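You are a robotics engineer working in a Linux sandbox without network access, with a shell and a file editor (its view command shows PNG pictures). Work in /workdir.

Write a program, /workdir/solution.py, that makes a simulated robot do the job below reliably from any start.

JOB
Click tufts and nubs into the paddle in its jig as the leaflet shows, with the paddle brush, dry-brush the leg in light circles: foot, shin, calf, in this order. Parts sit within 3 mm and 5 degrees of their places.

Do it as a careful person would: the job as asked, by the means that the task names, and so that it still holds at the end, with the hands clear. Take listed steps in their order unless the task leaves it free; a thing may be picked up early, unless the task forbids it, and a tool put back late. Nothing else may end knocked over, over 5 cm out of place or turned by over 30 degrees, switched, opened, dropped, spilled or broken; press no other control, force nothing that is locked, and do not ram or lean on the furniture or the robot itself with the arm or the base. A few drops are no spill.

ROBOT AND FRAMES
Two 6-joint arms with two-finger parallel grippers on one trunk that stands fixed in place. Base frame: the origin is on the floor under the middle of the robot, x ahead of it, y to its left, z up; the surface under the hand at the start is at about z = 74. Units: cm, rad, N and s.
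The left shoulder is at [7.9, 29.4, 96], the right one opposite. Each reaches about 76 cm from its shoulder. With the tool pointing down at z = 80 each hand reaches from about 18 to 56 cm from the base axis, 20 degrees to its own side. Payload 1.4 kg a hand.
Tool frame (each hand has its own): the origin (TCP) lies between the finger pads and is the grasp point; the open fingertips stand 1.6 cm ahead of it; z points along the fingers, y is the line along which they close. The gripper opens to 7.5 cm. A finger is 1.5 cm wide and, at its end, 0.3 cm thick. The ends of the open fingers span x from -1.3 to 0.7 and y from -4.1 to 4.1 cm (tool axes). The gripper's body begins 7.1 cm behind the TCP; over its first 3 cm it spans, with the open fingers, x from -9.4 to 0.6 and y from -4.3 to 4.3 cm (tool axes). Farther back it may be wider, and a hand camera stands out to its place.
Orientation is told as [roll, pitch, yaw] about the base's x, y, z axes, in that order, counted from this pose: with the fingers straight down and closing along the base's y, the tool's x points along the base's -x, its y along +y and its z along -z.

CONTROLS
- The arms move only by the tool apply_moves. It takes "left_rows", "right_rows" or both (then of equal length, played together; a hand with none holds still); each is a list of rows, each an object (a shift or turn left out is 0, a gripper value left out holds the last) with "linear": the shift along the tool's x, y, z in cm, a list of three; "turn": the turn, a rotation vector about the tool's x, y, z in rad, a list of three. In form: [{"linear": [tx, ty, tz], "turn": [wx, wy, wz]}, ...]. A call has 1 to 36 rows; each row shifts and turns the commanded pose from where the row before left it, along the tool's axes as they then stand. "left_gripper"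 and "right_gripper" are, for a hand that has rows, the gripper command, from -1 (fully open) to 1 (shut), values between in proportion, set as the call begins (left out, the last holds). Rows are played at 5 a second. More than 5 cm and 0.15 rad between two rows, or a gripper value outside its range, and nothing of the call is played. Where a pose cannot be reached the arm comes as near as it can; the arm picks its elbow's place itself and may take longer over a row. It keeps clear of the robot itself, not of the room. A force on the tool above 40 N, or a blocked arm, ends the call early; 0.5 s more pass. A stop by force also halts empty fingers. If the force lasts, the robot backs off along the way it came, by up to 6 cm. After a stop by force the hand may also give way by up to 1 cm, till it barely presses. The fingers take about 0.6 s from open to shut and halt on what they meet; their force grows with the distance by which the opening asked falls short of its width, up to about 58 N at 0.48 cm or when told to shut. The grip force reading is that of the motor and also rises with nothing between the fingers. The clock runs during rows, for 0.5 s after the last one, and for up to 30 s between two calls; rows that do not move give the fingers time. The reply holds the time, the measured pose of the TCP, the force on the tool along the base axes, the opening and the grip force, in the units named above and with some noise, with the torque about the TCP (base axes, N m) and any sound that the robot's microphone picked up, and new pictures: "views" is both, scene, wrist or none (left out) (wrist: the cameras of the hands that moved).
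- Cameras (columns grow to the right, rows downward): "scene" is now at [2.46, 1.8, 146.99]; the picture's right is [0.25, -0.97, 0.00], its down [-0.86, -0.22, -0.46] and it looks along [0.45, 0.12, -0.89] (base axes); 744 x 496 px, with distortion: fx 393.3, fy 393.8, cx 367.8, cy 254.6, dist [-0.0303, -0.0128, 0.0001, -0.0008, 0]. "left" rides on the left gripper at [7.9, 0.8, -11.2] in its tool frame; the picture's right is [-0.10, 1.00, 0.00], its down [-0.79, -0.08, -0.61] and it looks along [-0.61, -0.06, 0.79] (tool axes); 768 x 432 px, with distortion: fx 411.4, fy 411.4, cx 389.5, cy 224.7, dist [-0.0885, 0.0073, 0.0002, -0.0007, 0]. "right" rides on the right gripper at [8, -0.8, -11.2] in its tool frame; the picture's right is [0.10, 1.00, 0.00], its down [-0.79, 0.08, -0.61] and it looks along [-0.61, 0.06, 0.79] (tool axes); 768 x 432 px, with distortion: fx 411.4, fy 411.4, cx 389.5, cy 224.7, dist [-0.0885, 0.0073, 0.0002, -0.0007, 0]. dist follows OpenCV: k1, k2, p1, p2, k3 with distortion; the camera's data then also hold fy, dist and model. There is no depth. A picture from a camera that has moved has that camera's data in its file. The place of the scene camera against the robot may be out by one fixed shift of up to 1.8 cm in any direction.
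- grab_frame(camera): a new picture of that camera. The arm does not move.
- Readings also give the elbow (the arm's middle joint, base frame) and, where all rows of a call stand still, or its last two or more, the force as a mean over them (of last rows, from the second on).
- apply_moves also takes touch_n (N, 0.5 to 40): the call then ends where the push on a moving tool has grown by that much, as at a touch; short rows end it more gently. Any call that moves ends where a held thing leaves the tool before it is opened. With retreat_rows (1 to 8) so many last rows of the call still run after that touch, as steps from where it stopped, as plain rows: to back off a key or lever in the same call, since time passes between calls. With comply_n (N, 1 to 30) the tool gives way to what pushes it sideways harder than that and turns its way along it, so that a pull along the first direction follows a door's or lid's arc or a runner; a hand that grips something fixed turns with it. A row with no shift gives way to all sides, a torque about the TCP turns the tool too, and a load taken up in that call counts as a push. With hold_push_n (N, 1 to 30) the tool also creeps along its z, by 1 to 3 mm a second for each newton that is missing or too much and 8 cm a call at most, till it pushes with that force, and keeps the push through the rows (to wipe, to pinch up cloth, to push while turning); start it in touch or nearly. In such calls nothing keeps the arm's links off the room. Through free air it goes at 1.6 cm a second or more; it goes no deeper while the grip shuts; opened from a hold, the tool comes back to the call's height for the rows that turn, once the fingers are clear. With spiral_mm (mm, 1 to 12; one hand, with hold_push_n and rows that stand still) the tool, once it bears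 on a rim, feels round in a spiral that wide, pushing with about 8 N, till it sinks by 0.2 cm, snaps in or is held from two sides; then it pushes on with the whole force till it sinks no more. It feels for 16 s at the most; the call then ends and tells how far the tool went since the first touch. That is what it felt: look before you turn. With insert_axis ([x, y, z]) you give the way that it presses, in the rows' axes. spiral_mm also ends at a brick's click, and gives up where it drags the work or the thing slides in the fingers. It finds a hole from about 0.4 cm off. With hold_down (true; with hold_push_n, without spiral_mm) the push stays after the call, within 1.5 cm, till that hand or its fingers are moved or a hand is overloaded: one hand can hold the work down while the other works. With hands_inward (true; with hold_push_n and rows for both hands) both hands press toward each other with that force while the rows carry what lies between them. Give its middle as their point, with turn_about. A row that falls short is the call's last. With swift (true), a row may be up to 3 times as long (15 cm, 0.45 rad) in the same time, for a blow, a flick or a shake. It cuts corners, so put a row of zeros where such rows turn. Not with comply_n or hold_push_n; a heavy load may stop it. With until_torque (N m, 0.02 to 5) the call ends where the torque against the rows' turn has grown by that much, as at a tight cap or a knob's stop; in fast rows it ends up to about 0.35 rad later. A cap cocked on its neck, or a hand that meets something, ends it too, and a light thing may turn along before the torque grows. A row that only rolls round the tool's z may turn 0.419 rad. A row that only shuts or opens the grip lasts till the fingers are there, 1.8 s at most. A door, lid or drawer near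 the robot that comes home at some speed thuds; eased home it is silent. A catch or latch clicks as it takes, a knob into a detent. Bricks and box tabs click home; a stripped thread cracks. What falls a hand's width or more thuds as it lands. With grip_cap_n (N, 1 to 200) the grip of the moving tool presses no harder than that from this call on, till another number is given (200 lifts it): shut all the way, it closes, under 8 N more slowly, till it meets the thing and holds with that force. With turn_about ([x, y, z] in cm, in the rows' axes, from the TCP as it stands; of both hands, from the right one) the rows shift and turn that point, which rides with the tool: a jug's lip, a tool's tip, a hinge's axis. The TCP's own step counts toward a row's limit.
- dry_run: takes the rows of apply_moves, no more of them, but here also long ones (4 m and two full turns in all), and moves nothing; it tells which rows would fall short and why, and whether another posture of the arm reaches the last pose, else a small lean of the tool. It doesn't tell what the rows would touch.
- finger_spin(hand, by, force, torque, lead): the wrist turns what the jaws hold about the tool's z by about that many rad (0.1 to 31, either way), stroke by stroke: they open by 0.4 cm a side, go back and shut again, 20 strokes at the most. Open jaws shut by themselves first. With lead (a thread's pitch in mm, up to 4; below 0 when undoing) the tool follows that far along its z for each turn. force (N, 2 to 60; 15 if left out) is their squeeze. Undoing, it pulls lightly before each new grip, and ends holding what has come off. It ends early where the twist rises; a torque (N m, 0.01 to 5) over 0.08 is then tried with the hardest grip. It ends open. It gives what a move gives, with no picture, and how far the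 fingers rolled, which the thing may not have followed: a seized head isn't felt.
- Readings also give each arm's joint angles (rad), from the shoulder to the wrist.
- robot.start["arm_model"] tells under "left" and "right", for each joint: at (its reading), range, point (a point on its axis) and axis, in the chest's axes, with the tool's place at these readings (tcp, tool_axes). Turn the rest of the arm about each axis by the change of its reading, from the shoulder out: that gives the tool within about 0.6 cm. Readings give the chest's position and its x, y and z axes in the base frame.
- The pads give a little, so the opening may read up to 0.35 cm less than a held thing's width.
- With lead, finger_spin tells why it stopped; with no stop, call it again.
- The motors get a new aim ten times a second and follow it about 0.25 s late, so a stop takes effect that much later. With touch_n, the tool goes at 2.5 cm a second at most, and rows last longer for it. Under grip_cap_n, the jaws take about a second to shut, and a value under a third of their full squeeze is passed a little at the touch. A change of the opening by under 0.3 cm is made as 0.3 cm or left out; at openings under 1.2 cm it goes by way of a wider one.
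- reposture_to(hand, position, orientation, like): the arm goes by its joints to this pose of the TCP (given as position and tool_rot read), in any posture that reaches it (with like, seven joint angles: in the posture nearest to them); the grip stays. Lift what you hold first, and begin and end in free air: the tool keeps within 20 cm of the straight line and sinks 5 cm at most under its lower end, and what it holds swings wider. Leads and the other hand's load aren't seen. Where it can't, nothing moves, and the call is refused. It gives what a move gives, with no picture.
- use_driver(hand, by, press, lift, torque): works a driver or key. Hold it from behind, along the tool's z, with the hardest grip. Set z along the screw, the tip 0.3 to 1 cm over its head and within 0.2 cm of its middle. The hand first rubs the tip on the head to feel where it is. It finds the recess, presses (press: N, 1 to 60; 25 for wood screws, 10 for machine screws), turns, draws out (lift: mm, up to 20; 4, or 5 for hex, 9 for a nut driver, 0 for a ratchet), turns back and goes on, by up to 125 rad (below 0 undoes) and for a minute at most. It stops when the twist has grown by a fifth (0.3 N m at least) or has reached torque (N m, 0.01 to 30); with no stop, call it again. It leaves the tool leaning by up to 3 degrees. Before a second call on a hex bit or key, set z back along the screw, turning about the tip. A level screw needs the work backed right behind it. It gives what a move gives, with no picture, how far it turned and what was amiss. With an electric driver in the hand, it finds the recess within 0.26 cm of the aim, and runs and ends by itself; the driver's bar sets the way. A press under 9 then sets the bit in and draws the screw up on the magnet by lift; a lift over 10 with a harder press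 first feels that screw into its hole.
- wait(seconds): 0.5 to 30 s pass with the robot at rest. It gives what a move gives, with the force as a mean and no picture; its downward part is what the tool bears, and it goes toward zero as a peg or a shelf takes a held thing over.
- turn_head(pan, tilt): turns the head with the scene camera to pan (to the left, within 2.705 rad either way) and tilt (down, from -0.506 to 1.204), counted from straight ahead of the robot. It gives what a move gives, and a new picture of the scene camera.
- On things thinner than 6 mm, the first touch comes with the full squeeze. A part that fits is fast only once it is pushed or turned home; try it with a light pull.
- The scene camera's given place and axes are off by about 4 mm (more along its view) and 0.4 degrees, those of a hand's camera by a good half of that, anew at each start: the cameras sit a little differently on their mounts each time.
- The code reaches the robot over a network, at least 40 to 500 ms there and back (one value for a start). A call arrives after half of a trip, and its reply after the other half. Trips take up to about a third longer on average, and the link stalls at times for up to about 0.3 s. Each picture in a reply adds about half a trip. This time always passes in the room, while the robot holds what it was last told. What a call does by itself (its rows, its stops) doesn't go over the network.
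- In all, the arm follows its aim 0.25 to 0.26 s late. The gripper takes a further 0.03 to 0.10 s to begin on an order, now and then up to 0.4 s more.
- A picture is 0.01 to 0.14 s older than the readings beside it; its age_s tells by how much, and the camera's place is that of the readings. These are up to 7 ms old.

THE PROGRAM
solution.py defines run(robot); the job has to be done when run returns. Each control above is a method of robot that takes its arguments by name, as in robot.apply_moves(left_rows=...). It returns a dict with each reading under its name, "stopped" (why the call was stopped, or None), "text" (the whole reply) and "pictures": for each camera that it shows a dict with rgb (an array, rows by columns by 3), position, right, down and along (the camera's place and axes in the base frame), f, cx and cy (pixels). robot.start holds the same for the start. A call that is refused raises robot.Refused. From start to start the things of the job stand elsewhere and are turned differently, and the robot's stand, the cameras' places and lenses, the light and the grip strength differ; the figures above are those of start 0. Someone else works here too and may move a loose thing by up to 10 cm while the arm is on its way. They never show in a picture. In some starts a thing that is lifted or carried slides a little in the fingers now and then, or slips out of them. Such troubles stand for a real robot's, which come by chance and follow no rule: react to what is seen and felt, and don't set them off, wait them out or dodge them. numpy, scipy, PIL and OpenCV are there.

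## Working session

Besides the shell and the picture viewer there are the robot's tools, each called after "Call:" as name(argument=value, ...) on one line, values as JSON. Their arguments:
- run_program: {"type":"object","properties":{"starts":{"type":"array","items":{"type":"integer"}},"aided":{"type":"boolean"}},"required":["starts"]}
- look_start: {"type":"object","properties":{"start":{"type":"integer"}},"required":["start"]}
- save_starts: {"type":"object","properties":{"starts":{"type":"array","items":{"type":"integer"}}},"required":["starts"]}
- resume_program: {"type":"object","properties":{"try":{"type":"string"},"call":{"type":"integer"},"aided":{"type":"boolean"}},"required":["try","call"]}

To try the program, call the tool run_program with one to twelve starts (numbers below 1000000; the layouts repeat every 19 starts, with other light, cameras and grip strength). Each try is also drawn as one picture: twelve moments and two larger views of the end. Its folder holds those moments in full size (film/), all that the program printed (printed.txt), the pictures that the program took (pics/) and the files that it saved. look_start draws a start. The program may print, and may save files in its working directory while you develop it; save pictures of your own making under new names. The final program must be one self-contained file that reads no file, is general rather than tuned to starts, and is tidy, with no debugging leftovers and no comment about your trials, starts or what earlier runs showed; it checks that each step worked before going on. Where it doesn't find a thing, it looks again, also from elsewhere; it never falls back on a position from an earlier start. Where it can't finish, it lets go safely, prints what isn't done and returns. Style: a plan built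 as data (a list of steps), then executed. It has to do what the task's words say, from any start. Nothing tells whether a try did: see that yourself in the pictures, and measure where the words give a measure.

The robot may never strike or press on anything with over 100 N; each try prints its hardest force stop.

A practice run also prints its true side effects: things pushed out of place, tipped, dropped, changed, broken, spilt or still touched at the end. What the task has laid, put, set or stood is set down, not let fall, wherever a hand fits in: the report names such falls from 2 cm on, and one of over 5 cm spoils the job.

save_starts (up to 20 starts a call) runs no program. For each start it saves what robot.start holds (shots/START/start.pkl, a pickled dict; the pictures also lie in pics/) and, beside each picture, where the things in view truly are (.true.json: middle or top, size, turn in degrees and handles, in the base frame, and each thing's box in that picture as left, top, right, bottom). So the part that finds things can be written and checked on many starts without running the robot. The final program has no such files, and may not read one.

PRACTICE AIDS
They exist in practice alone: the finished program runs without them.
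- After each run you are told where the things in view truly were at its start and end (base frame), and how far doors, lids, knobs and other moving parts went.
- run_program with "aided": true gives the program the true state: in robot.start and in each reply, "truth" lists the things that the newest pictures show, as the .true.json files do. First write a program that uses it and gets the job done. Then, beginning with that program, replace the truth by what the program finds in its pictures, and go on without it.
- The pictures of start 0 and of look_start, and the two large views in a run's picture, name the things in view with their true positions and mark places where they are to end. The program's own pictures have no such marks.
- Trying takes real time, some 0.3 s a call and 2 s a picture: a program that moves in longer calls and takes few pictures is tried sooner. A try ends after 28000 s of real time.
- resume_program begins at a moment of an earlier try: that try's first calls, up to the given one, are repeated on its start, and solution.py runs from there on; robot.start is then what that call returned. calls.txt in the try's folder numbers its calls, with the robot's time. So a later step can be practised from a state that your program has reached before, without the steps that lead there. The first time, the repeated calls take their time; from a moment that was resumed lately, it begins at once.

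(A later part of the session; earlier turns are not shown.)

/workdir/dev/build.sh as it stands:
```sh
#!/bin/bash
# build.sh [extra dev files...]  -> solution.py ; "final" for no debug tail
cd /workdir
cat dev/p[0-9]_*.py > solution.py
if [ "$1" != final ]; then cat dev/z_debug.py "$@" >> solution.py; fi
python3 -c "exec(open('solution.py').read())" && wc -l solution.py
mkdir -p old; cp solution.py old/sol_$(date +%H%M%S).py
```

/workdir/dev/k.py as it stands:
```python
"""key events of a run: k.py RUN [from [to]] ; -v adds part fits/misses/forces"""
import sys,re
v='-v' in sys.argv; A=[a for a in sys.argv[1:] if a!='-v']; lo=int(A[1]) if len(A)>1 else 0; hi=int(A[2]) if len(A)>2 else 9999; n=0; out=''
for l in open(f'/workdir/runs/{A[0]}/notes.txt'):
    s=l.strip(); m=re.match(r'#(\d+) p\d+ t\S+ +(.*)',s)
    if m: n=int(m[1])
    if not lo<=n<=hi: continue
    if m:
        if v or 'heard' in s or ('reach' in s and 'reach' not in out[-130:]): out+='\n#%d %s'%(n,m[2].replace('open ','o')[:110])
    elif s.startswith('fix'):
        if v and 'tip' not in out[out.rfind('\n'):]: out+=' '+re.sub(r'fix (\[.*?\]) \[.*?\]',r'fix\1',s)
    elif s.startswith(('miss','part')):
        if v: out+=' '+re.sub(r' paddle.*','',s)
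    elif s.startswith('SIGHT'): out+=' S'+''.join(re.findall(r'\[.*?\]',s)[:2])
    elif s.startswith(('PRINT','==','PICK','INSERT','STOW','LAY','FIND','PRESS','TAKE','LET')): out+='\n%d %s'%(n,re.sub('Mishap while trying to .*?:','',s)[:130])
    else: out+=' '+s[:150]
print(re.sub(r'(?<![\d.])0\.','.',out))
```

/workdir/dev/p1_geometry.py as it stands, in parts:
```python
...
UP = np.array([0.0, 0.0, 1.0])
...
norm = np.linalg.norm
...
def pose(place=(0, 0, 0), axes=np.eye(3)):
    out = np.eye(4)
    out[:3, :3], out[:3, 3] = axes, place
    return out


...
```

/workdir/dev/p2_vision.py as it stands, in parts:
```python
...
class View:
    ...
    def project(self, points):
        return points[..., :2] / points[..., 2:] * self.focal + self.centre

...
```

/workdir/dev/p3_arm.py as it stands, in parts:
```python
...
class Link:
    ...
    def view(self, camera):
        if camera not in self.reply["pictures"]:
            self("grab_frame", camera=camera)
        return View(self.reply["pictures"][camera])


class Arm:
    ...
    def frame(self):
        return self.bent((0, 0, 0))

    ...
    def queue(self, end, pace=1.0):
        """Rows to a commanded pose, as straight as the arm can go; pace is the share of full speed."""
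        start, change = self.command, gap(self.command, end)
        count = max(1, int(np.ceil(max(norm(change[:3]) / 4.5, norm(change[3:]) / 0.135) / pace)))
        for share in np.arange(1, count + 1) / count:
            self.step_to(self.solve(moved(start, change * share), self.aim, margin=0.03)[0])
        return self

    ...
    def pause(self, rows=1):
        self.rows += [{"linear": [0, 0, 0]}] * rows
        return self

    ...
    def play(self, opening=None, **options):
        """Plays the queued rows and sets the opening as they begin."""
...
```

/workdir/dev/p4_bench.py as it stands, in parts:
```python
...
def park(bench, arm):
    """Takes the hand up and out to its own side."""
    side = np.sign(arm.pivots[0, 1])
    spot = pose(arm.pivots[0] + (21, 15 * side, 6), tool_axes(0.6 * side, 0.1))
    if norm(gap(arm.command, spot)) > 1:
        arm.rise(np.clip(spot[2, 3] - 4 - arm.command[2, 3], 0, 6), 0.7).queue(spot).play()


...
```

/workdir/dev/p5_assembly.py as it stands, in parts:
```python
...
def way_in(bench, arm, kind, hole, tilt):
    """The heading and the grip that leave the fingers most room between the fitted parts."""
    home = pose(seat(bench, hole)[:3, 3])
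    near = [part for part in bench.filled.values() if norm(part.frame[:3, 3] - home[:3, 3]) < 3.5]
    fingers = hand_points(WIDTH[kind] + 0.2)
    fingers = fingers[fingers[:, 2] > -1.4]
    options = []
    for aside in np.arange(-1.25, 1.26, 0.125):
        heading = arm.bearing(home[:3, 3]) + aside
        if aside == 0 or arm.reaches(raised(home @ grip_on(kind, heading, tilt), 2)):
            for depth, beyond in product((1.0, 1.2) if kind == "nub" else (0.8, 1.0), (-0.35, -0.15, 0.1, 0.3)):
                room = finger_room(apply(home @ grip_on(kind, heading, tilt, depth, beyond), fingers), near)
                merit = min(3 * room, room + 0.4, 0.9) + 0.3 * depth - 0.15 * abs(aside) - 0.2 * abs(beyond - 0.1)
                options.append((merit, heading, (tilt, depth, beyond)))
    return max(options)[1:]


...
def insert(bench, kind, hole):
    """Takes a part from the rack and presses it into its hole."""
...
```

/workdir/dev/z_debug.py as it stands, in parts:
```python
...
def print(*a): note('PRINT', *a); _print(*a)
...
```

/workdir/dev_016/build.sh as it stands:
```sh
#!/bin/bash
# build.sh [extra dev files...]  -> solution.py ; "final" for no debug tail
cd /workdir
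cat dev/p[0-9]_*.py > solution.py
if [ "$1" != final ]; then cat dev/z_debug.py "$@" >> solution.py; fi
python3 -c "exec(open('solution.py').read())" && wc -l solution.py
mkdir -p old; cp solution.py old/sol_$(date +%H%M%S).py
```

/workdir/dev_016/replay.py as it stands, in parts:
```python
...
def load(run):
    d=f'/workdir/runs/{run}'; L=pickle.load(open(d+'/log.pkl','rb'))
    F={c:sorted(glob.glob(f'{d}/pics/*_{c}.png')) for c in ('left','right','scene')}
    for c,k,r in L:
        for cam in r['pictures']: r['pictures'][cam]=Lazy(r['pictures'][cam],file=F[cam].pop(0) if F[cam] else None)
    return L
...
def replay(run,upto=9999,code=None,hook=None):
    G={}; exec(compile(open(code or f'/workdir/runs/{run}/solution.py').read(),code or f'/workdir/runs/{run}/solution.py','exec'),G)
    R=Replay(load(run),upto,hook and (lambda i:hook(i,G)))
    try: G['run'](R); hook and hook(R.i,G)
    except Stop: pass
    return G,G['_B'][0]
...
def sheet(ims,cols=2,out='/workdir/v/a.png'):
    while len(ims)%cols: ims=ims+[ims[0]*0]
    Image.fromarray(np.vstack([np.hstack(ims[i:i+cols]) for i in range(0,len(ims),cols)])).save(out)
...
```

```bash
cd /workdir; for s in 3 16 14; do echo "##### $s"; python3 dev/k.py 019_start$s | cut -c1-230; done
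```

```text
##### 3

0 == find the board
2 == find the leg
3 == check the right hand against the board
5 == check the left hand against the board
8 == click a nub part into the middle far hole
8 PICK left nub [-14.30 -22.50 75.90] [-.00 .28 1.40]
16 PRINT  test drop. RECOVER
21 == click a nub part into the middle far hole
21 FIND_PART S S[-16.50 -19.13 77.30][-5.66 -35.90 74.80] FOUND [-16.44 -19.10 77.32] [-.28 .96 .01] TRUE massage nub [-.04 -.64 -.21] 90
25 PICK right nub [-16.07 -20.35 77.30] [-2.11 -.60 1.40 .20]
28 LAY_DOWN
28 PRINT  there is no place for the part. RECOVER
32 == click a nub part into the middle far hole
32 LAY_DOWN
37 FIND_PART S[-10.48 -25.76 77.30] S[-10.51 -25.76 77.30] FOUND [-10.17 -25.89 77.33] [-.65 .76 .02] TRUE massage nub [-.13 -.31 -.07] 90
42 PICK right nub [-9.32 -26.87 77.30] [-1.48 .75 1.40 .20]
43 PRINT  the part is not where it was. RECOVER
48 == click a nub part into the middle far hole
48 FIND_PART S[-13.47 -21.01 77.30] S[-13.29 -21.03 77.30][-5.31 -38.24 74.80] FOUND [-13.03 -21.15 77.28] [-.61 .79 -.02] TRUE massage nub [-.18 -.24 -.00] 90
52 PICK right nub [-12.24 -22.19 77.31] [-1.68 .55 1.40 .20]
56 STOW
56 INSERT 76.6 [-14.17 -22.62 78.98] [-1.39 -.60]
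64 FIND_PART S[-15.32 -22.18 77.30] S[-15.43 -21.84 77.30] FOUND [-15.19 -21.95 77.32] [-.83 .55 .01] TRUE massage nub [-.21 -.04 -.09] 90
69 PICK right nub [-14.11 -22.67 77.30] [1.77 -.60 1.40 .20]
72 STOW
72 INSERT 76.6 [-14.88 -23.03 78.69] [.00 .75]
79 FIND_PART S[-14.49 -22.56 77.40] S[-14.28 -22.38 77.40] FOUND [-14.31 -22.53 77.20] [-.00 .00 1.00] TRUE massage nub [-.20 -.08 -.08] 4
83 PICK left nub [-14.31 -22.53 75.90] [-.00 .28 1.40]
88 INSERT 78.2 [1.91 .11 80.45] [.00 .29]
#93 L6 o1.22 F[-3.0, .8, 21.3] heard: snap
96 == click a dark part into the first right hole
96 PICK left dark [-14.30 -17.00 75.90] [.00 .28 1.80]
103 PRINT  test drop. RECOVER
108 == click a dark part into the first right hole
108 FIND_PART S[-26.94 -16.41 74.80][-27.03 -19.01 74.80] S[-26.92 -17.05 74.80][-22.98 -19.87 74.80] S[-17.23 -6.10 76.20][-27.16 -19.65 74.80] S[-26.98 -19.64 74.80][-22.98 -22.64 74.80] S[-27.23 -22.40 74.80][-23.11 -26.09 74.8
117 PRINT  the part is not to be seen. RECOVER
122 == click a dark part into the first right hole
122 FIND_PART S[-26.95 -16.22 74.80][-27.04 -18.82 74.80] S[-26.93 -17.38 74.80][-22.99 -20.19 74.80] S[-17.40 -6.41 76.20][-27.14 -19.68 74.80] S[-26.95 -19.43 74.80][-22.96 -22.43 74.80] S[-27.23 -22.35 74.80][-23.12 -26.02 74.8
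131 PRINT  the part is not to be seen. RECOVER
136 == click a dark part into the first right hole
136 FIND_PART S[-26.95 -16.03 74.80][-27.04 -18.64 74.80] S[-26.91 -17.27 74.80][-23.00 -20.06 74.80] S[-17.41 -6.45 76.20][-27.10 -19.67 74.80] S[-26.98 -19.43 74.80][-23.00 -22.38 74.80] S[-27.17 -22.20 74.80][-23.10 -25.84 74.8
145 PRINT  the part is not to be seen.
145 LET_GO RECOVER
150 PRINT Not done: click a dark part into the first right hole; click a pale part into the tip hole; take the hands away.
##### 16

0 == find the board
3 == find the leg
4 == check the right hand against the board
6 == check the left hand against the board
9 == click a nub part into the middle far hole
9 PICK left nub [.70 -11.50 75.90] [.00 .40 1.40]
16 PRINT  test drop. RECOVER
21 == click a nub part into the middle far hole
21 FIND_PART S[2.28 -9.89 77.30] S[4.37 -10.95 76.20][-14.75 -20.71 77.30] FOUND [-14.36 -22.75 77.32] [-.22 -.97 .00] TRUE massage nub [-1.55 .65 .06] 0
25 PICK left nub [-14.07 -21.48 77.31] [-1.08 .30 1.40 .20]
28 LAY_DOWN
28 PRINT  there is no place for the part. RECOVER
32 == click a nub part into the middle far hole
32 LAY_DOWN
32 PRINT  there is no place for the part. RECOVER
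34 == click a nub part into the middle far hole
34 LAY_DOWN
34 PRINT  there is no place for the part.
34 LET_GO RECOVER
40 PRINT Not done: click a nub part into the middle far hole; click a dark part into the first right hole; click a pale part into the
##### 14

0 == find the board
3 == find the leg
4 == check the right hand against the board
6 == check the left hand against the board
9 == click a nub part into the middle far hole
9 PICK left nub [-14.30 -22.50 75.90] [.00 .28 1.40]
16 PRINT  test drop. RECOVER
21 == click a nub part into the middle far hole
21 FIND_PART S[-14.63 -22.52 77.40] S[-14.38 -22.44 77.40][-5.97 -38.82 74.80] FOUND [-14.20 -22.61 77.38] [-.66 .75 -.02] TRUE massage nub [.34 .52 -.21] 88
26 PICK left nub [-13.34 -23.59 77.41] [.05 .75 1.40 .20]
30 STOW
30 INSERT 76.6 [-14.78 -23.02 78.65] [-1.38 -.60]
45 FIND_PART S[-14.39 -22.47 77.40] S[-14.15 -22.23 77.40][-5.45 -38.94 74.80] FOUND [-14.29 -22.54 77.20] [.00 .00 1.00] TRUE massage nub [.36 .42 -.22] 4
49 PICK left nub [-14.29 -22.54 75.90] [.00 .28 1.40]
56 INSERT 78.2 [2.05 .05 80.53] [.00 .27]
#64 L6 o1.22 F[-.5, .3, 24.0] heard: snap
67 == click a dark part into the first right hole
67 PICK left dark [-14.30 -17.00 75.90] [.00 .28 1.80]
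75 PRINT  test drop. RECOVER
80 == click a dark part into the first right hole
80 FIND_PART S[-27.21 -14.88 74.80][-27.17 -18.97 74.80] S[-13.10 -15.62 77.30][-26.99 -14.87 74.80] FOUND [-12.51 -16.19 77.35] [-.09 1.00 .02] TRUE dark bristle tuft [.10 -.10 .38] 87
84 PICK left dark [-12.37 -17.84 77.31] [-.76 .65 1.80 .20]
88 STOW
88 INSERT 76.6 [-14.34 -17.01 79.40] [1.40 -.60]
89 PRINT  stopped in row 9 (left hand): the held thing left the tool. RECOVER
94 == click a dark part into the first right hole
94 FIND_PART S[-27.17 -18.98 74.80][-27.10 -22.59 74.80] S[-26.93 -18.40 74.80][-12.02 -15.18 77.30] FOUND [-12.29 -15.69 77.35] [-.02 1.00 .03] TRUE dark bristle tuft [.18 -.20 .31] 87
98 PICK left dark [-12.26 -17.34 77.30] [-.85 .65 1.80 .20]
102 STOW
102 INSERT 76.6 [-14.42 -16.91 79.55] [1.40 -.60]
109 FIND_PART S[-27.14 -18.56 74.80][-27.22 -14.88 74.80] S[-27.07 -17.17 74.80][-13.12 -18.25 77.30] FOUND [-14.33 -17.07 77.55] [-.00 -.00 1.00] TRUE dark bristle tuft [.22 -.22 .21] 0
113 PICK left dark [-14.33 -17.07 75.90] [.00 .28 1.80]
116 INSERT 78.2 [3.24 -1.70 81.35] [-.12 .29]
123 PRESS_HOME
#129 L6 o.00 F[-3.6, -.2, 22.2] heard: snap
131 == click a pale part into the tip hole
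131 PICK left pale [-14.30 -11.50 75.90] [.00 .28 1.80]
138 PRINT  test drop. RECOVER
143 == click a pale part into the tip hole
143 FIND_PART S[-20.44 -11.82 76.20][-9.49 25.55 79.95] S[-20.17 -11.32 76.20][-30.31 -17.24 74.80] FOUND [-19.77 -12.01 76.21] [-.78 .62 .00] TRUE pale bristle tuft [.22 -.28 .11] 87
148 PICK right pale [-18.48 -13.04 76.20] [1.36 -.30 1.80 .20]
#149 R6 o3.40 F[-1.6, -5.2, .0] right hand out of reach, approached as far as the arm can: row 2 (row 2: the arm w
154 PRINT  the fingers missed the part. RECOVER
159 == click a pale part into the tip hole
159 FIND_PART S[-20.52 -11.63 76.20][-9.58 25.76 79.95] S[-20.19 -11.57 76.20][-30.32 -17.32 74.80] FOUND [-19.77 -12.02 76.21] [-.78 .62 .01] TRUE pale bristle tuft [.22 -.28 .10] 87
164 PICK right pale [-18.48 -13.04 76.20] [1.35 -.30 1.80 .20]
#165 R6 o3.40 F[.8, -1.2, 1.6] right hand out of reach, approached as far as the arm can: row 3 (row 3: the arm wo
170 PRINT  the fingers missed the part. RECOVER
175 == click a pale part into the tip hole
175 FIND_PART S[-20.51 -11.63 76.20][-9.57 25.76 79.95] S[-20.19 -11.37 76.20][-30.35 -17.11 74.80] FOUND [-19.77 -12.00 76.21] [-.78 .63 .00] TRUE pale bristle tuft [.22 -.29 .10] 87
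180 PICK right pale [-18.48 -13.04 76.21] [1.34 -.30 1.80 .20]
#181 R6 o3.40 F[.1, .4, 1.0] right hand out of reach, approached as far as the arm can: row 3 (row 3: the arm wou
186 PRINT  the fingers missed the part.
186 LET_GO RECOVER
191 PRINT Not done: click a pale part into the tip hole; take the hands away.
```

```bash
cd /workdir; cat > dev/t30.py <<'EOF'
import sys; sys.path.insert(0,'dev')
from replay import *
import cv2
run=sys.argv[1]; calls=list(map(int,sys.argv[2].split(',')))
L=load(run); ims=[]
for c in calls:
    for cam,p in L[c][2]['pictures'].items():
        im=p['rgb']
        if cam!='scene': im=im[::-1,::-1]
        ims.append(cv2.resize(im,(640,360) if cam!='scene' else (640,360)))
sheet(ims,2)
EOF
python3 dev/k.py 019_start3 108 117 -v | cut -c1-200; python3 dev/t30.py 019_start3 109,112,113,110
```

```text
#108 turn_head
108 == click a dark part into the first right hole
108 FIND_PART
#109 turn_head S[-26.94 -16.41 74.80][-27.03 -19.01 74.80]
#110 R15 o7.50 F[-1.2, -2.4, -.9] fix[.05 -.16 -.15] tip [-18.33 -20.32 83.93] sup .82 S[-26.92 -17.05 74.80][-22.98 -19.87 74.80]
#111 R8 o7.50 F[-1.9, -.1, .5] fix[-.00 .09 .04] tip [-14.98 -21.23 83.92] sup .73
#112 R9 o7.50 F[2.9, 2.7, .0] fix[.04 -.11 -.06] tip [-18.55 -23.27 83.76] sup .84 S[-17.23 -6.10 76.20][-27.16 -19.65 74.80]
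#113 R8 o7.50 F[-1.4, -1.0, 1.1] fix[.02 .12 .06] tip [-15.14 -24.24 83.93] sup .73
#114 R8 o7.50 F[1.5, 1.1, -1.0] fix[.00 -.11 -.06] tip [-18.65 -22.76 83.68] sup .85 S[-26.98 -19.64 74.80][-22.98 -22.64 74.80]
#115 R8 o7.50 F[-.6, .0, .9] fix[-.05 .14 .03] tip [-15.36 -23.85 83.93] sup .73
#116 R9 o7.50 F[3.2, 2.4, -1.1] fix[.01 -.13 .06] tip [-19.08 -26.56 83.95] sup .85 S[-27.23 -22.40 74.80][-23.11 -26.09 74.80]
#117 R8 o7.50 F[-2.8, -.8, .1] fix[.02 .15 .08] tip [-15.56 -27.81 83.97] sup .8
117 PRINT  the part is not to be seen. RECOVER
```

View /workdir/v/a.png

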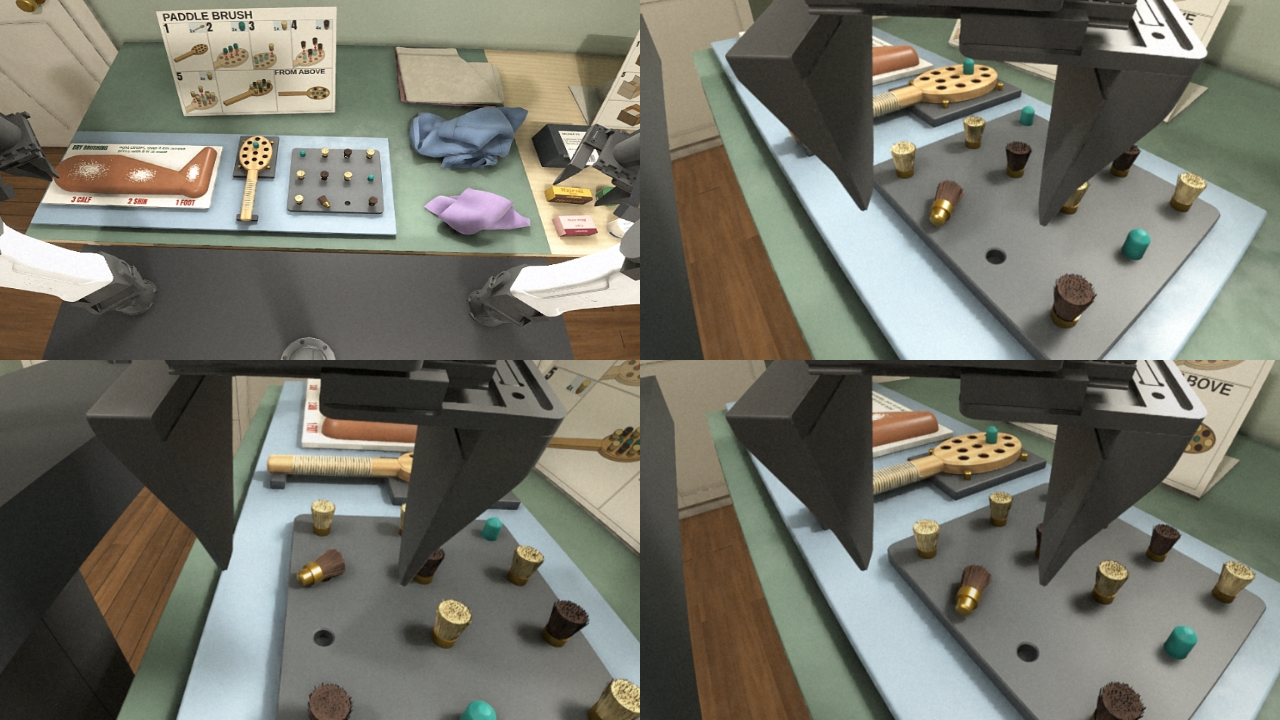

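```bash
cd /workdir; python3 dev/k.py 019_start14 146 154 -v | cut -c1-260; grep -o "approached as far.*" runs/019_start14/notes.txt | head -1; echo; python3 dev/k.py 019_start7 | grep -n -A30 "pale part into" | cut -c1-230 | tail -32; python3 dev/k.py 019_start10 16 110 | cut -c1-230
```

```text
#146 L8 o7.45 F[-3.1, 1.4, .5] fix[.06 -.04 .01] tip [-15.72 -6.87 83.96] sup .79 FOUND [-19.77 -12.01 76.21] [-.78 .62 .00] TRUE pale bristle tuft [.22 -.28 .11] 87
#147 L17 o7.45 F[-1.7, -1.2, -1.8]
#148 R33 o7.51 F[-1.4, -4.7, -.4] fix[.28 -.35 -.61] tip [-20.11 -11.87 83.24] sup .72
148 PICK right pale [-18.48 -13.04 76.20] [1.36 -.30 1.80 .20]
#149 R6 o3.40 F[-1.6, -5.2, .0] right hand out of reach, approached as far as the arm can: row 2 (row 2: the arm w fix[-.04 .10 .03] tip [-20.39 -11.50 82.30] sup .71 part pale .89 [.01 -.02 -.00 -.00 -.00 .00] miss [.12 -.13 -6.50]
#150 R11 o3.40 F[-1.1, -4.6, .5] right hand out of reach, approached as far as the arm can: row 1 (row 1: the arm  fix[-.03 -.02 -.02] tip [-20.38 -11.60 82.08] sup .77 miss [.12 -.03 -6.28]
#151 R11 o3.40 F[-1.0, -3.5, -.5] right hand out of reach, approached as far as the arm can: row 1 (row 1: the arm fix[.00 -.01 -.02] tip [-20.38 -11.61 82.06] sup .75 miss [.12 -.02 -6.26]
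#152 R11 o3.40 F[-.7, -3.4, 1.6] right hand out of reach, approached as far as the arm can: row 1 (row 1: the arm  fix[-.01 -.00 -.01] tip [-20.38 -11.61 82.04] sup .75 miss [.12 -.01 -6.24]
#153 R11 o3.40 F[-1.1, -2.7, 1.4] right hand out of reach, approached as far as the arm can: row 1 (row 1: the arm  fix[-.01 .01 -.01] tip [-20.40 -11.60 82.02] sup .77 miss [.13 -.02 -6.23]
#154 R2 o.00 F[.2, -.3, 1.3] fix[.03 .04 .07] tip [-20.37 -11.57 82.08] sup .76
154 PRINT  the fingers missed the part. RECOVER
approached as far as the arm can: row 2 (row 2: the arm would meet the robot's body; short by 0.5 cm and 0.0 rad)

31:101 == click a pale part into the tip hole
32-101 PICK left pale [-14.30 -11.50 75.90] [.00 .28 1.80]
33-108 PRINT  test drop. RECOVER
34:113 == click a pale part into the tip hole
35-113 FIND_PART S[-12.68 -10.92 77.30][-9.29 23.64 79.95] S[-12.64 -11.63 77.30][-26.77 -16.71 74.80] FOUND [-12.86 -11.58 77.28] [.43 .90 -.01] TRUE pale bristle tuft [1.39 .14 -.25] 87
36-117 PICK left pale [-13.57 -13.06 77.29] [1.68 -.60 1.80 .20]
37-122 PRINT  stopped in row 3 (left hand): the force on the tool passed its limit at 49 N (the readings are from after the stop). RECOVER
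38:127 == click a pale part into the tip hole
39-127 FIND_PART S[-12.68 -10.93 77.30][-19.03 -1.77 77.35] S[-12.66 -11.98 77.30][-18.13 -1.75 76.20] FOUND [-13.02 -11.55 77.28] [.40 .92 -.01] TRUE pale bristle tuft [1.64 .11 -.40] 87
40-131 PICK left pale [-13.67 -13.07 77.29] [1.72 -.60 1.80 .20]
41-135 PRINT  stopped in row 3 (left hand): the force on the tool passed its limit at 40 N (the readings are from after the stop). RECOVER
42:140 == click a pale part into the tip hole
43-140 FIND_PART S[-12.81 -10.74 77.30][-19.23 -1.90 77.35] S[-12.61 -11.62 77.30][-26.89 -14.81 74.80] FOUND [-13.03 -11.55 77.29] [.41 .91 -.00] TRUE pale bristle tuft [1.64 .09 -.40] 87
44-144 PICK left pale [-13.71 -13.06 77.29] [-1.43 .65 1.80 .20]
45-147 STOW
46-147 INSERT 76.6 [-14.05 -17.12 79.40] [-1.40 -.60]
47-157 FIND_PART S[-14.24 -17.07 77.40][-19.22 -1.92 77.35] S[-12.95 -18.48 77.30][-9.90 -1.35 76.20] FOUND [-14.34 -17.05 77.55] [.00 -.00 1.00] TRUE pale bristle tuft [1.57 .06 -.40] 0
48-161 PICK left pale [-14.34 -17.05 75.90] [-.00 .28 1.80]
49-164 INSERT 78.2 [4.87 -.17 81.22] [1.00 .29]
50-#170 L7 o1.62 F[-2.8, .6, 20.2] heard: snap | stops so far: 2, the hardest at 49 N
51-173 == take the hands away
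52-174 PRINT Done.

16 PRINT  test drop. RECOVER
21 == click a nub part into the middle far hole
21 FIND_PART S[-12.48 -18.62 77.30] S[-12.53 -18.87 77.30][-11.03 -37.30 74.80] FOUND [-12.33 -18.89 77.31] [.74 .68 .01] TRUE massage nub [.58 .59 .09] 90
25 PICK right nub [-13.29 -19.77 77.30] [1.92 .10 2.60 .20]
28 LAY_DOWN
33 FIND_PART S[-10.72 -25.26 77.30] S[-10.57 -25.36 77.30] FOUND [-10.50 -25.53 77.31] [.88 .47 .01] TRUE massage nub [.64 .27 .05] 90
38 PICK right nub [-11.64 -26.14 77.30] [.25 .10 1.40 .20]
41 LAY_DOWN
46 FIND_PART S[-10.79 -25.08 77.30] S[-10.63 -24.89 77.30] FOUND [-10.55 -25.29 77.28] [-.16 .99 -.02] TRUE massage nub [.79 .15 -.01] 90
51 PICK right nub [-10.35 -26.57 77.31] [1.45 -.60 1.40 .20]
56 PRINT  stopped in row 3 (right hand): the force on the tool passed its limit at 42 N (the readings are from after the stop). RECOVER
61 == click a nub part into the middle far hole
61 FIND_PART S[-10.79 -25.08 77.30] S[-10.59 -24.87 77.30] FOUND [-10.59 -25.34 77.33] [-.20 .98 .02] TRUE massage nub [1.05 .04 -.28] 90
65 PICK right nub [-10.33 -26.61 77.30] [1.50 -.60 1.40 .20]
71 PRINT  the fingers missed the part. RECOVER
76 == click a nub part into the middle far hole
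76 FIND_PART S[-13.24 -26.25 77.30] S[-13.26 -25.50 77.30] FOUND [-13.07 -26.16 77.31] [-.39 .92 .02] TRUE massage nub [1.11 -.01 -.33] 90
80 PICK right nub [-12.56 -27.36 77.29] [.16 .10 2.60 .20]
83 LAY_DOWN
88 FIND_PART S[-11.13 -25.30 77.30] S[-10.98 -25.02 77.30] FOUND [-10.85 -25.45 77.30] [-.32 .95 -.01] TRUE massage nub [1.07 -.02 -.32] 90
93 PICK right nub [-10.43 -26.68 77.31] [1.62 -.60 1.40 .20]
97 STOW
97 INSERT 76.6 [-15.00 -22.74 78.75] [-.00 .75]
104 FIND_PART S[-14.56 -22.50 77.40] S[-14.27 -22.41 77.40] FOUND [-14.34 -22.54 77.20] [.00 .00 1.00] TRUE massage nub [1.04 .02 -.39] 4
108 PICK left nub [-14.34 -22.54 75.90] [-.00 .49 1.40]
```

```bash
cd /workdir; python3 dev/k.py 019_start7 117 122 -v | cut -c1-260;  python3 dev/k.py 019_start10 51 56 -v | cut -c1-260; python3 dev/k.py 019_start10 65 71 -v | cut -c1-260; python3 dev/replay.py 3 1.2 200,20,600,280 019_start7:118,119,121 019_start10:52,53,55
```

```text
#117 L28 o7.51 F[3.0, -1.3, -1.2] fix[.01 .05 -.26] tip [-12.86 -10.89 84.52] sup .8
117 PICK left pale [-13.57 -13.06 77.29] [1.68 -.60 1.80 .20]
#118 L5 o3.38 F[-.7, .0, 1.9] fix[.13 .08 .21] tip [-12.64 -10.97 79.59] sup .77 part pale .85 [-.01 .06 .00 -.00 .00 -.00] miss [.05 .04 -2.52]
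#119 L5 o3.35 F[-5.0, 2.4, 15.6] fix[.08 .08 .20] tip [-12.60 -11.03 78.03] sup .81 miss [.01 .10 -.96]
#120 L3 o3.32 F[-6.2, 5.2, 28.8] fix[.13 .01 .36] tip [-12.55 -11.08 78.31] sup .81 miss [-.04 .15 -1.23]
#121 L4 o3.32 F[-3.1, 5.9, 37.0] fix[.36 -.04 .43] tip [-12.52 -11.13 78.06] sup .65 miss [-.07 .19 -.99]
#122 L3 o3.35 F[.3, 3.0, 15.3] stops so far: 1, the hardest at 49 N | stopped in row 3 (left hand): the force on t
122 PRINT  stopped in row 3 (left hand): the force on the tool passed its limit at 49 N (the readings are from after the stop). RECOVER

#51 R14 o7.45 F[-4.4, -2.5, .5] fix[.13 -.14 -.22] tip [-10.45 -24.88 84.96] sup .85
51 PICK right nub [-10.35 -26.57 77.31] [1.45 -.60 1.40 .20]
#52 R5 o2.97 F[-.2, -.4, 2.1] fix[.09 .02 .07] tip [-10.48 -24.92 79.91] sup .87 part nub .92 [.01 -.01 .00 .00 .00 -.00] miss [-.10 -.08 -2.63]
#53 R5 o2.97 F[-.1, 2.4, 11.5] fix[.00 .13 .17] tip [-10.42 -24.93 78.14] sup .83 miss [-.16 -.07 -.87]
#54 R3 o2.97 F[1.4, 5.7, 24.4] fix[.15 .14 .24] tip [-10.33 -24.92 78.25] sup .86 miss [-.25 -.08 -.98]
#55 R3 o2.94 F[1.4, 6.9, 30.4] fix[.17 .11 .45] tip [-10.24 -24.87 78.30] sup .85 miss [-.34 -.13 -1.03]
#56 R3 o2.97 F[.3, 2.5, 14.7] stops so far: 1, the hardest at 42 N | stopped in row 3 (right hand): the force on 
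56 PRINT  stopped in row 3 (right hand): the force on the tool passed its limit at 42 N (the readings are from after the stop). RECOVER

#65 R14 o7.45 F[-5.0, -3.1, .8] stops so far: 1, the hardest at 42 N fix[.10 -.07 -.27] tip [-10.93 -25.05 83.98] sup .77
65 PICK right nub [-10.33 -26.61 77.30] [1.50 -.60 1.40 .20]
#66 R5 o3.05 F[-.5, .3, 1.2] stops so far: 1, the hardest at 42 N fix[.05 -.11 -.03] tip [-11.16 -25.36 78.78] sup .76 part nub .85 [.06 .04 .00 .00 .00 -.00] miss [.57 .35 -1.45]
#67 R4 o3.05 F[-2.9, .0, 10.3] stops so far: 1, the hardest at 42 N fix[-.08 .13 .14] tip [-10.69 -25.01 78.08] sup .82 miss [.10 .00 -.75]
#68 R3 o3.05 F[-2.0, 3.2, 19.5] stops so far: 1, the hardest at 42 N fix[-.01 .04 .20] tip [-10.62 -25.00 78.12] sup .84 miss [.03 -.01 -.78]
#69 R3 o3.05 F[-2.2, 4.9, 26.7] stops so far: 1, the hardest at 42 N fix[.16 .17 .18] tip [-10.54 -24.96 78.13] sup .83 miss [-.05 -.04 -.80]
#70 R4 o3.05 F[.2, 7.4, 30.7] stops so far: 1, the hardest at 42 N fix[.10 .09 .25] tip [-10.48 -24.95 78.10] sup .84 miss [-.11 -.06 -.77]
#71 R2 o.00 F[-8.3, 8.0, 31.6] stops so far: 1, the hardest at 42 N fix[-.21 .00 -.10] tip [-11.97 -25.24 78.17] sup .65
71 PRINT  the fingers missed the part. RECOVER
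Mishap while trying to click a nub part into the middle far hole: test drop.
Mishap while trying to click a dark part into the first right hole: test drop.
Mishap while trying to click a pale part into the tip hole: test drop.
Mishap while trying to click a nub part into the middle far hole: test drop.
```

View /workdir/v/a.png

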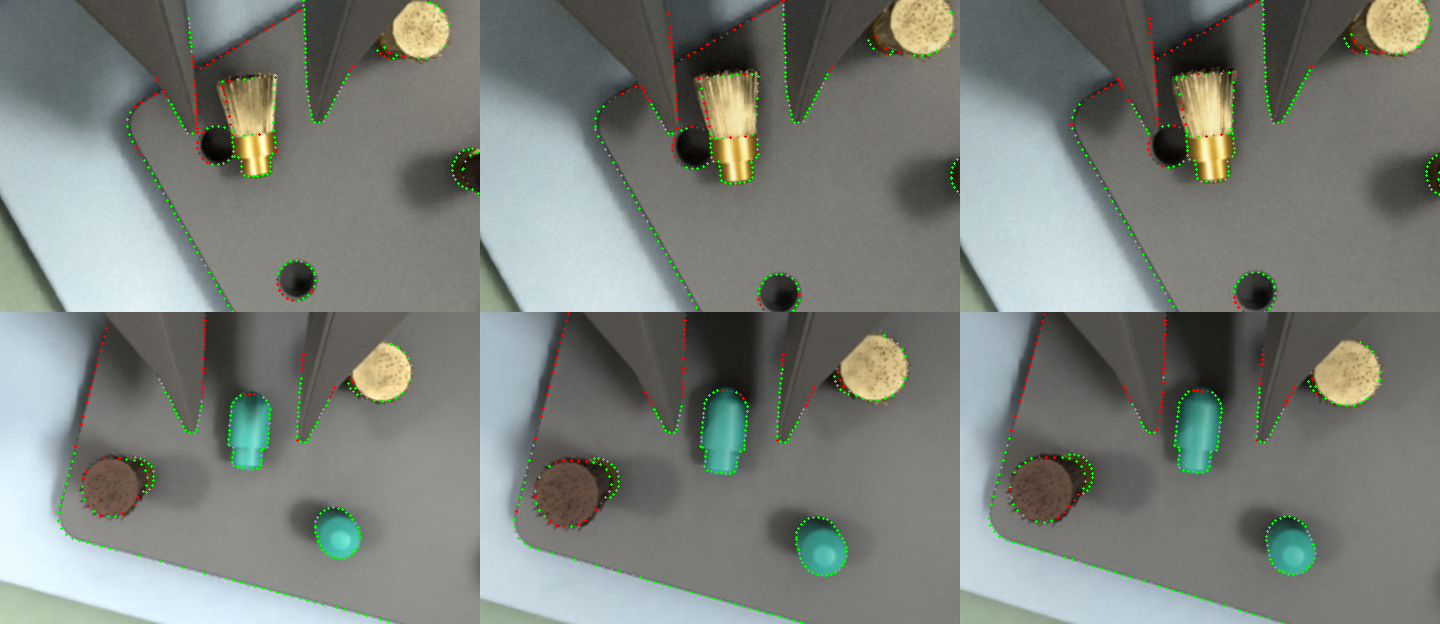

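```bash
cd /workdir; ls runs/019_start7/ runs/019_start7/film runs/019_start10/film; grep -E "^ *#(119|121|133) " runs/019_start7/notes.txt | cut -c1-40;  grep -E "^ *#(53|55|67|70) " runs/019_start10/notes.txt | cut -c1-40; python3 -c "
from PIL import Image; import glob
print(Image.open(sorted(glob.glob('runs/019_start7/film/*'))[0]).size)"
```

```text
runs/019_start10/film:
00_0s.png
01_32s.png
02_62s.png
03_99s.png
04_154s.png
05_190s.png
06_280s.png
07_372s.png
08_476s.png
09_521s.png
10_588s.png
11_654s.png

runs/019_start7/:
calls.txt
film
film.png
log.pkl
notes.txt
pics
printed.txt
solution.py

runs/019_start7/film:
00_0s.png
01_19s.png
02_51s.png
03_75s.png
04_98s.png
05_140s.png
06_161s.png
07_220s.png
08_249s.png
09_284s.png
10_358s.png
11_395s.png
  #119 p75 t268.1  L5 open 3.35 F[-5.0, 
  #121 p77 t271.2  L4 open 3.32 F[-3.1, 
  #133 p85 t302.5  L4 open 3.29 F[-0.3, 
  #53 p38 t139.1  R5 open 2.97 F[-0.1, 2
  #55 p40 t142.5  R3 open 2.94 F[1.4, 6.
  #67 p48 t172.0  R4 open 3.05 F[-2.9, 0
  #70 p51 t177.2  R4 open 3.05 F[0.2, 7.
(640, 400)
```

```bash
cd /workdir; cat > dev/e11.py <<'EOF'

def show(b):
    a=b.left; park(b,b.right)
    b.link('turn_head',pan=0.3,tilt=0.9)
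    v=b.link.view('scene'); eye=v.frame[:3,3]
    place=np.array([27,-4,122.]); 
    mid=place+(0,11,0); s=(mid-eye)/norm(mid-eye)
    z=np.cross(s,UP); z/=norm(z)
    for k in range(2):
        if k==0: x=-s; y=np.cross(z,x)
        else: y=s; x=np.cross(y,z)
        if k==1 and x[2]<0: y=-s; x=-x
        a.queue(pose(mid+z*10+(8,0,-6),np.array([x,y,z]).T),0.8).pause(3).play(3.0)
        b.link('grab_frame',camera='scene')
PLAN=[("show",show,())]
EOF
dev/build.sh dev/e11.py
```

```text
1703 solution.py
```

Call:
run_program(starts=[0], aided=true)

```text
start 0: the program ran to its end; ended at 15 s after 6 calls; force stops 0; side effects: none; picture: runs/020_start0/film.png
truly, at the start (base frame, cm): massage nub middle [32.0, -7.2, 77.2], turned -90.0 degrees; massage nub middle [39.5, -12.7, 77.2], turned -90.0 degrees; massage nub middle [47.0, 3.8, 77.2], turned -90.0 degrees; pale bristle tuft middle [32.0, 3.8, 77.5], turned -90.0 degrees; dark bristle tuft middle [39.5, -1.7, 77.5], turned -90.0 degrees; pale bristle tuft middle [47.0, -12.7, 77.5], turned -90.0 degrees; dark bristle tuft middle [32.0, -12.7, 77.5], turned -90.0 degrees; pale bristle tuft middle [39.5, -7.2, 77.5], turned -90.0 degrees; dark bristle tuft middle [47.0, -7.2, 77.5], turned -90.0 degrees; pale bristle tuft middle [47.0, -1.7, 77.5], turned -90.0 degrees; dark bristle tuft middle [32.0, -1.7, 77.5], turned -90.0 degrees; pale bristle tuft middle [39.5, 3.8, 77.5], turned -90.0 degrees; paddle brush middle [39.3, 15.3, 77.4], turned -90.0 degrees; practice leg middle [39.5, 44.3, 77.3], turned -90.0 degrees; brush work board middle [39.5, 23.8, 75.7], turned -90.0 degrees; purple face cloth middle [30.3, -36.5, 76.8], its own corners [[32.5, -25.3, 74.3], [36.1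, -37.0, 74.5], [26.8, -48.0, 74.3], [36.6, -34.8, 78.6]], 21% lying open
truly, at the end (base frame, cm): massage nub middle [32.0, -7.2, 77.2], turned -90.0 degrees; massage nub middle [39.5, -12.7, 77.2], turned -90.0 degrees; massage nub middle [47.0, 3.8, 77.2], turned -90.0 degrees; pale bristle tuft middle [32.0, 3.8, 77.5], turned -90.0 degrees; dark bristle tuft middle [39.5, -1.7, 77.5], turned -90.0 degrees; pale bristle tuft middle [47.0, -12.7, 77.5], turned -90.0 degrees; dark bristle tuft middle [32.0, -12.7, 77.5], turned -90.0 degrees; pale bristle tuft middle [39.5, -7.2, 77.5], turned -90.0 degrees; dark bristle tuft middle [47.0, -7.2, 77.5], turned -90.0 degrees; pale bristle tuft middle [47.0, -1.7, 77.5], turned -90.0 degrees; dark bristle tuft middle [32.0, -1.7, 77.5], turned -90.0 degrees; pale bristle tuft middle [39.5, 3.8, 77.5], turned -90.0 degrees; paddle brush middle [39.3, 15.3, 77.4], turned -90.0 degrees; practice leg middle [39.5, 44.3, 77.3], turned -90.0 degrees; purple face cloth middle [30.3, -36.5, 76.8], its own corners [[32.5, -25.3, 74.3], [36.1, -37.0, 74.5], [26.8, -48.0, 74.3], [36.6, -34.8, 78.6]], 21% lying open; rose soap pack middle [27.5, -59.5, 75.4], turned -87.0 degrees
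Done.
```

```bash
cd /workdir; cat > dev/t31.py <<'EOF'
import sys; sys.path.insert(0,'dev')
from replay import *
import cv2
ims=[]
def hook(i,G):
    if i in (4,6):
        b=G['_B'][0]; v=G['View'](b.link.reply['pictures']['scene']); a=b.left
        im=cv2.resize(v.rgb,None,fx=2,fy=2,interpolation=cv2.INTER_CUBIC)
        P=v.project(G['apply'](G['inverse'](v.frame)@a.read,G['hand_points'](a.opening)))
        for p in P: cv2.circle(im,tuple(np.round(p*2).astype(int).tolist()),1,(0,255,0),-1)
        c=P.mean(0)*2; x0=int(max(0,c[0]-450)); y0=int(max(0,c[1]-280))
        ims.append(im[y0:y0+560,x0:x0+760])
replay('020_start0',hook=hook); sheet(ims,2)
EOF
python3 dev/t31.py
```

```text
Done.
```

View /workdir/v/a.png

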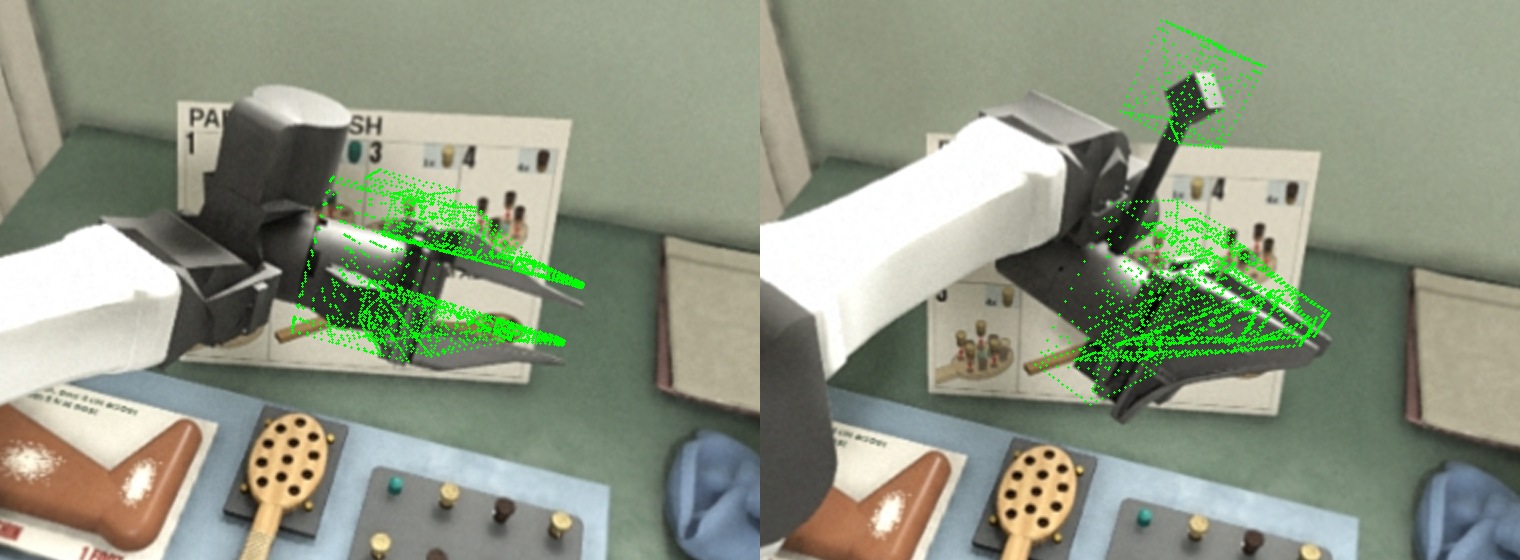

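```bash
cd /workdir
python3 - <<'EOF'
import sys; sys.path.insert(0,'dev')
from replay import *
L=load('019_start14'); print([L[c][2]['right_joint angles'] for c in (148,149,150)])
import glob
m=0
for r in sorted(glob.glob('runs/016_*')+glob.glob('runs/018_*')):
    L=pickle.load(open(r+'/log.pkl','rb')); print(r[5:],[max(x[2][s+'_joint angles'][0] for x in L) for s in ('left','right')],end='; ')
EOF
```

```text
[[1.304, 0.859, 0.0, 1.182, 1.183, 1.819, -1.093], [1.318, 0.909, 0.0, 1.136, 1.21, 1.836, -1.091], [1.316, 0.915, 0.0, 1.136, 1.208, 1.836, -1.091]]
016_start100 [0.969, 0.929]; 016_start101 [1.026, 0.899]; 016_start102 [0.915, 0.731]; 016_start103 [0.808, 0.901]; 016_start104 [1.014, 0.925]; 016_start105 [0.979, 0.93]; 016_start106 [0.969, 0.705]; 016_start107 [1.004, 0.899]; 016_start108 [1.011, 0.923]; 016_start109 [0.99, 0.667]; 016_start110 [0.974, 0.499]; 016_start111 [0.82, 0.731]; 018_start0 [0.81, 1.22]; 018_start1 [0.946, 0.724]; 018_start2 [0.993, 0.792]; 018_start8 [0.733, 0.649]; 
```

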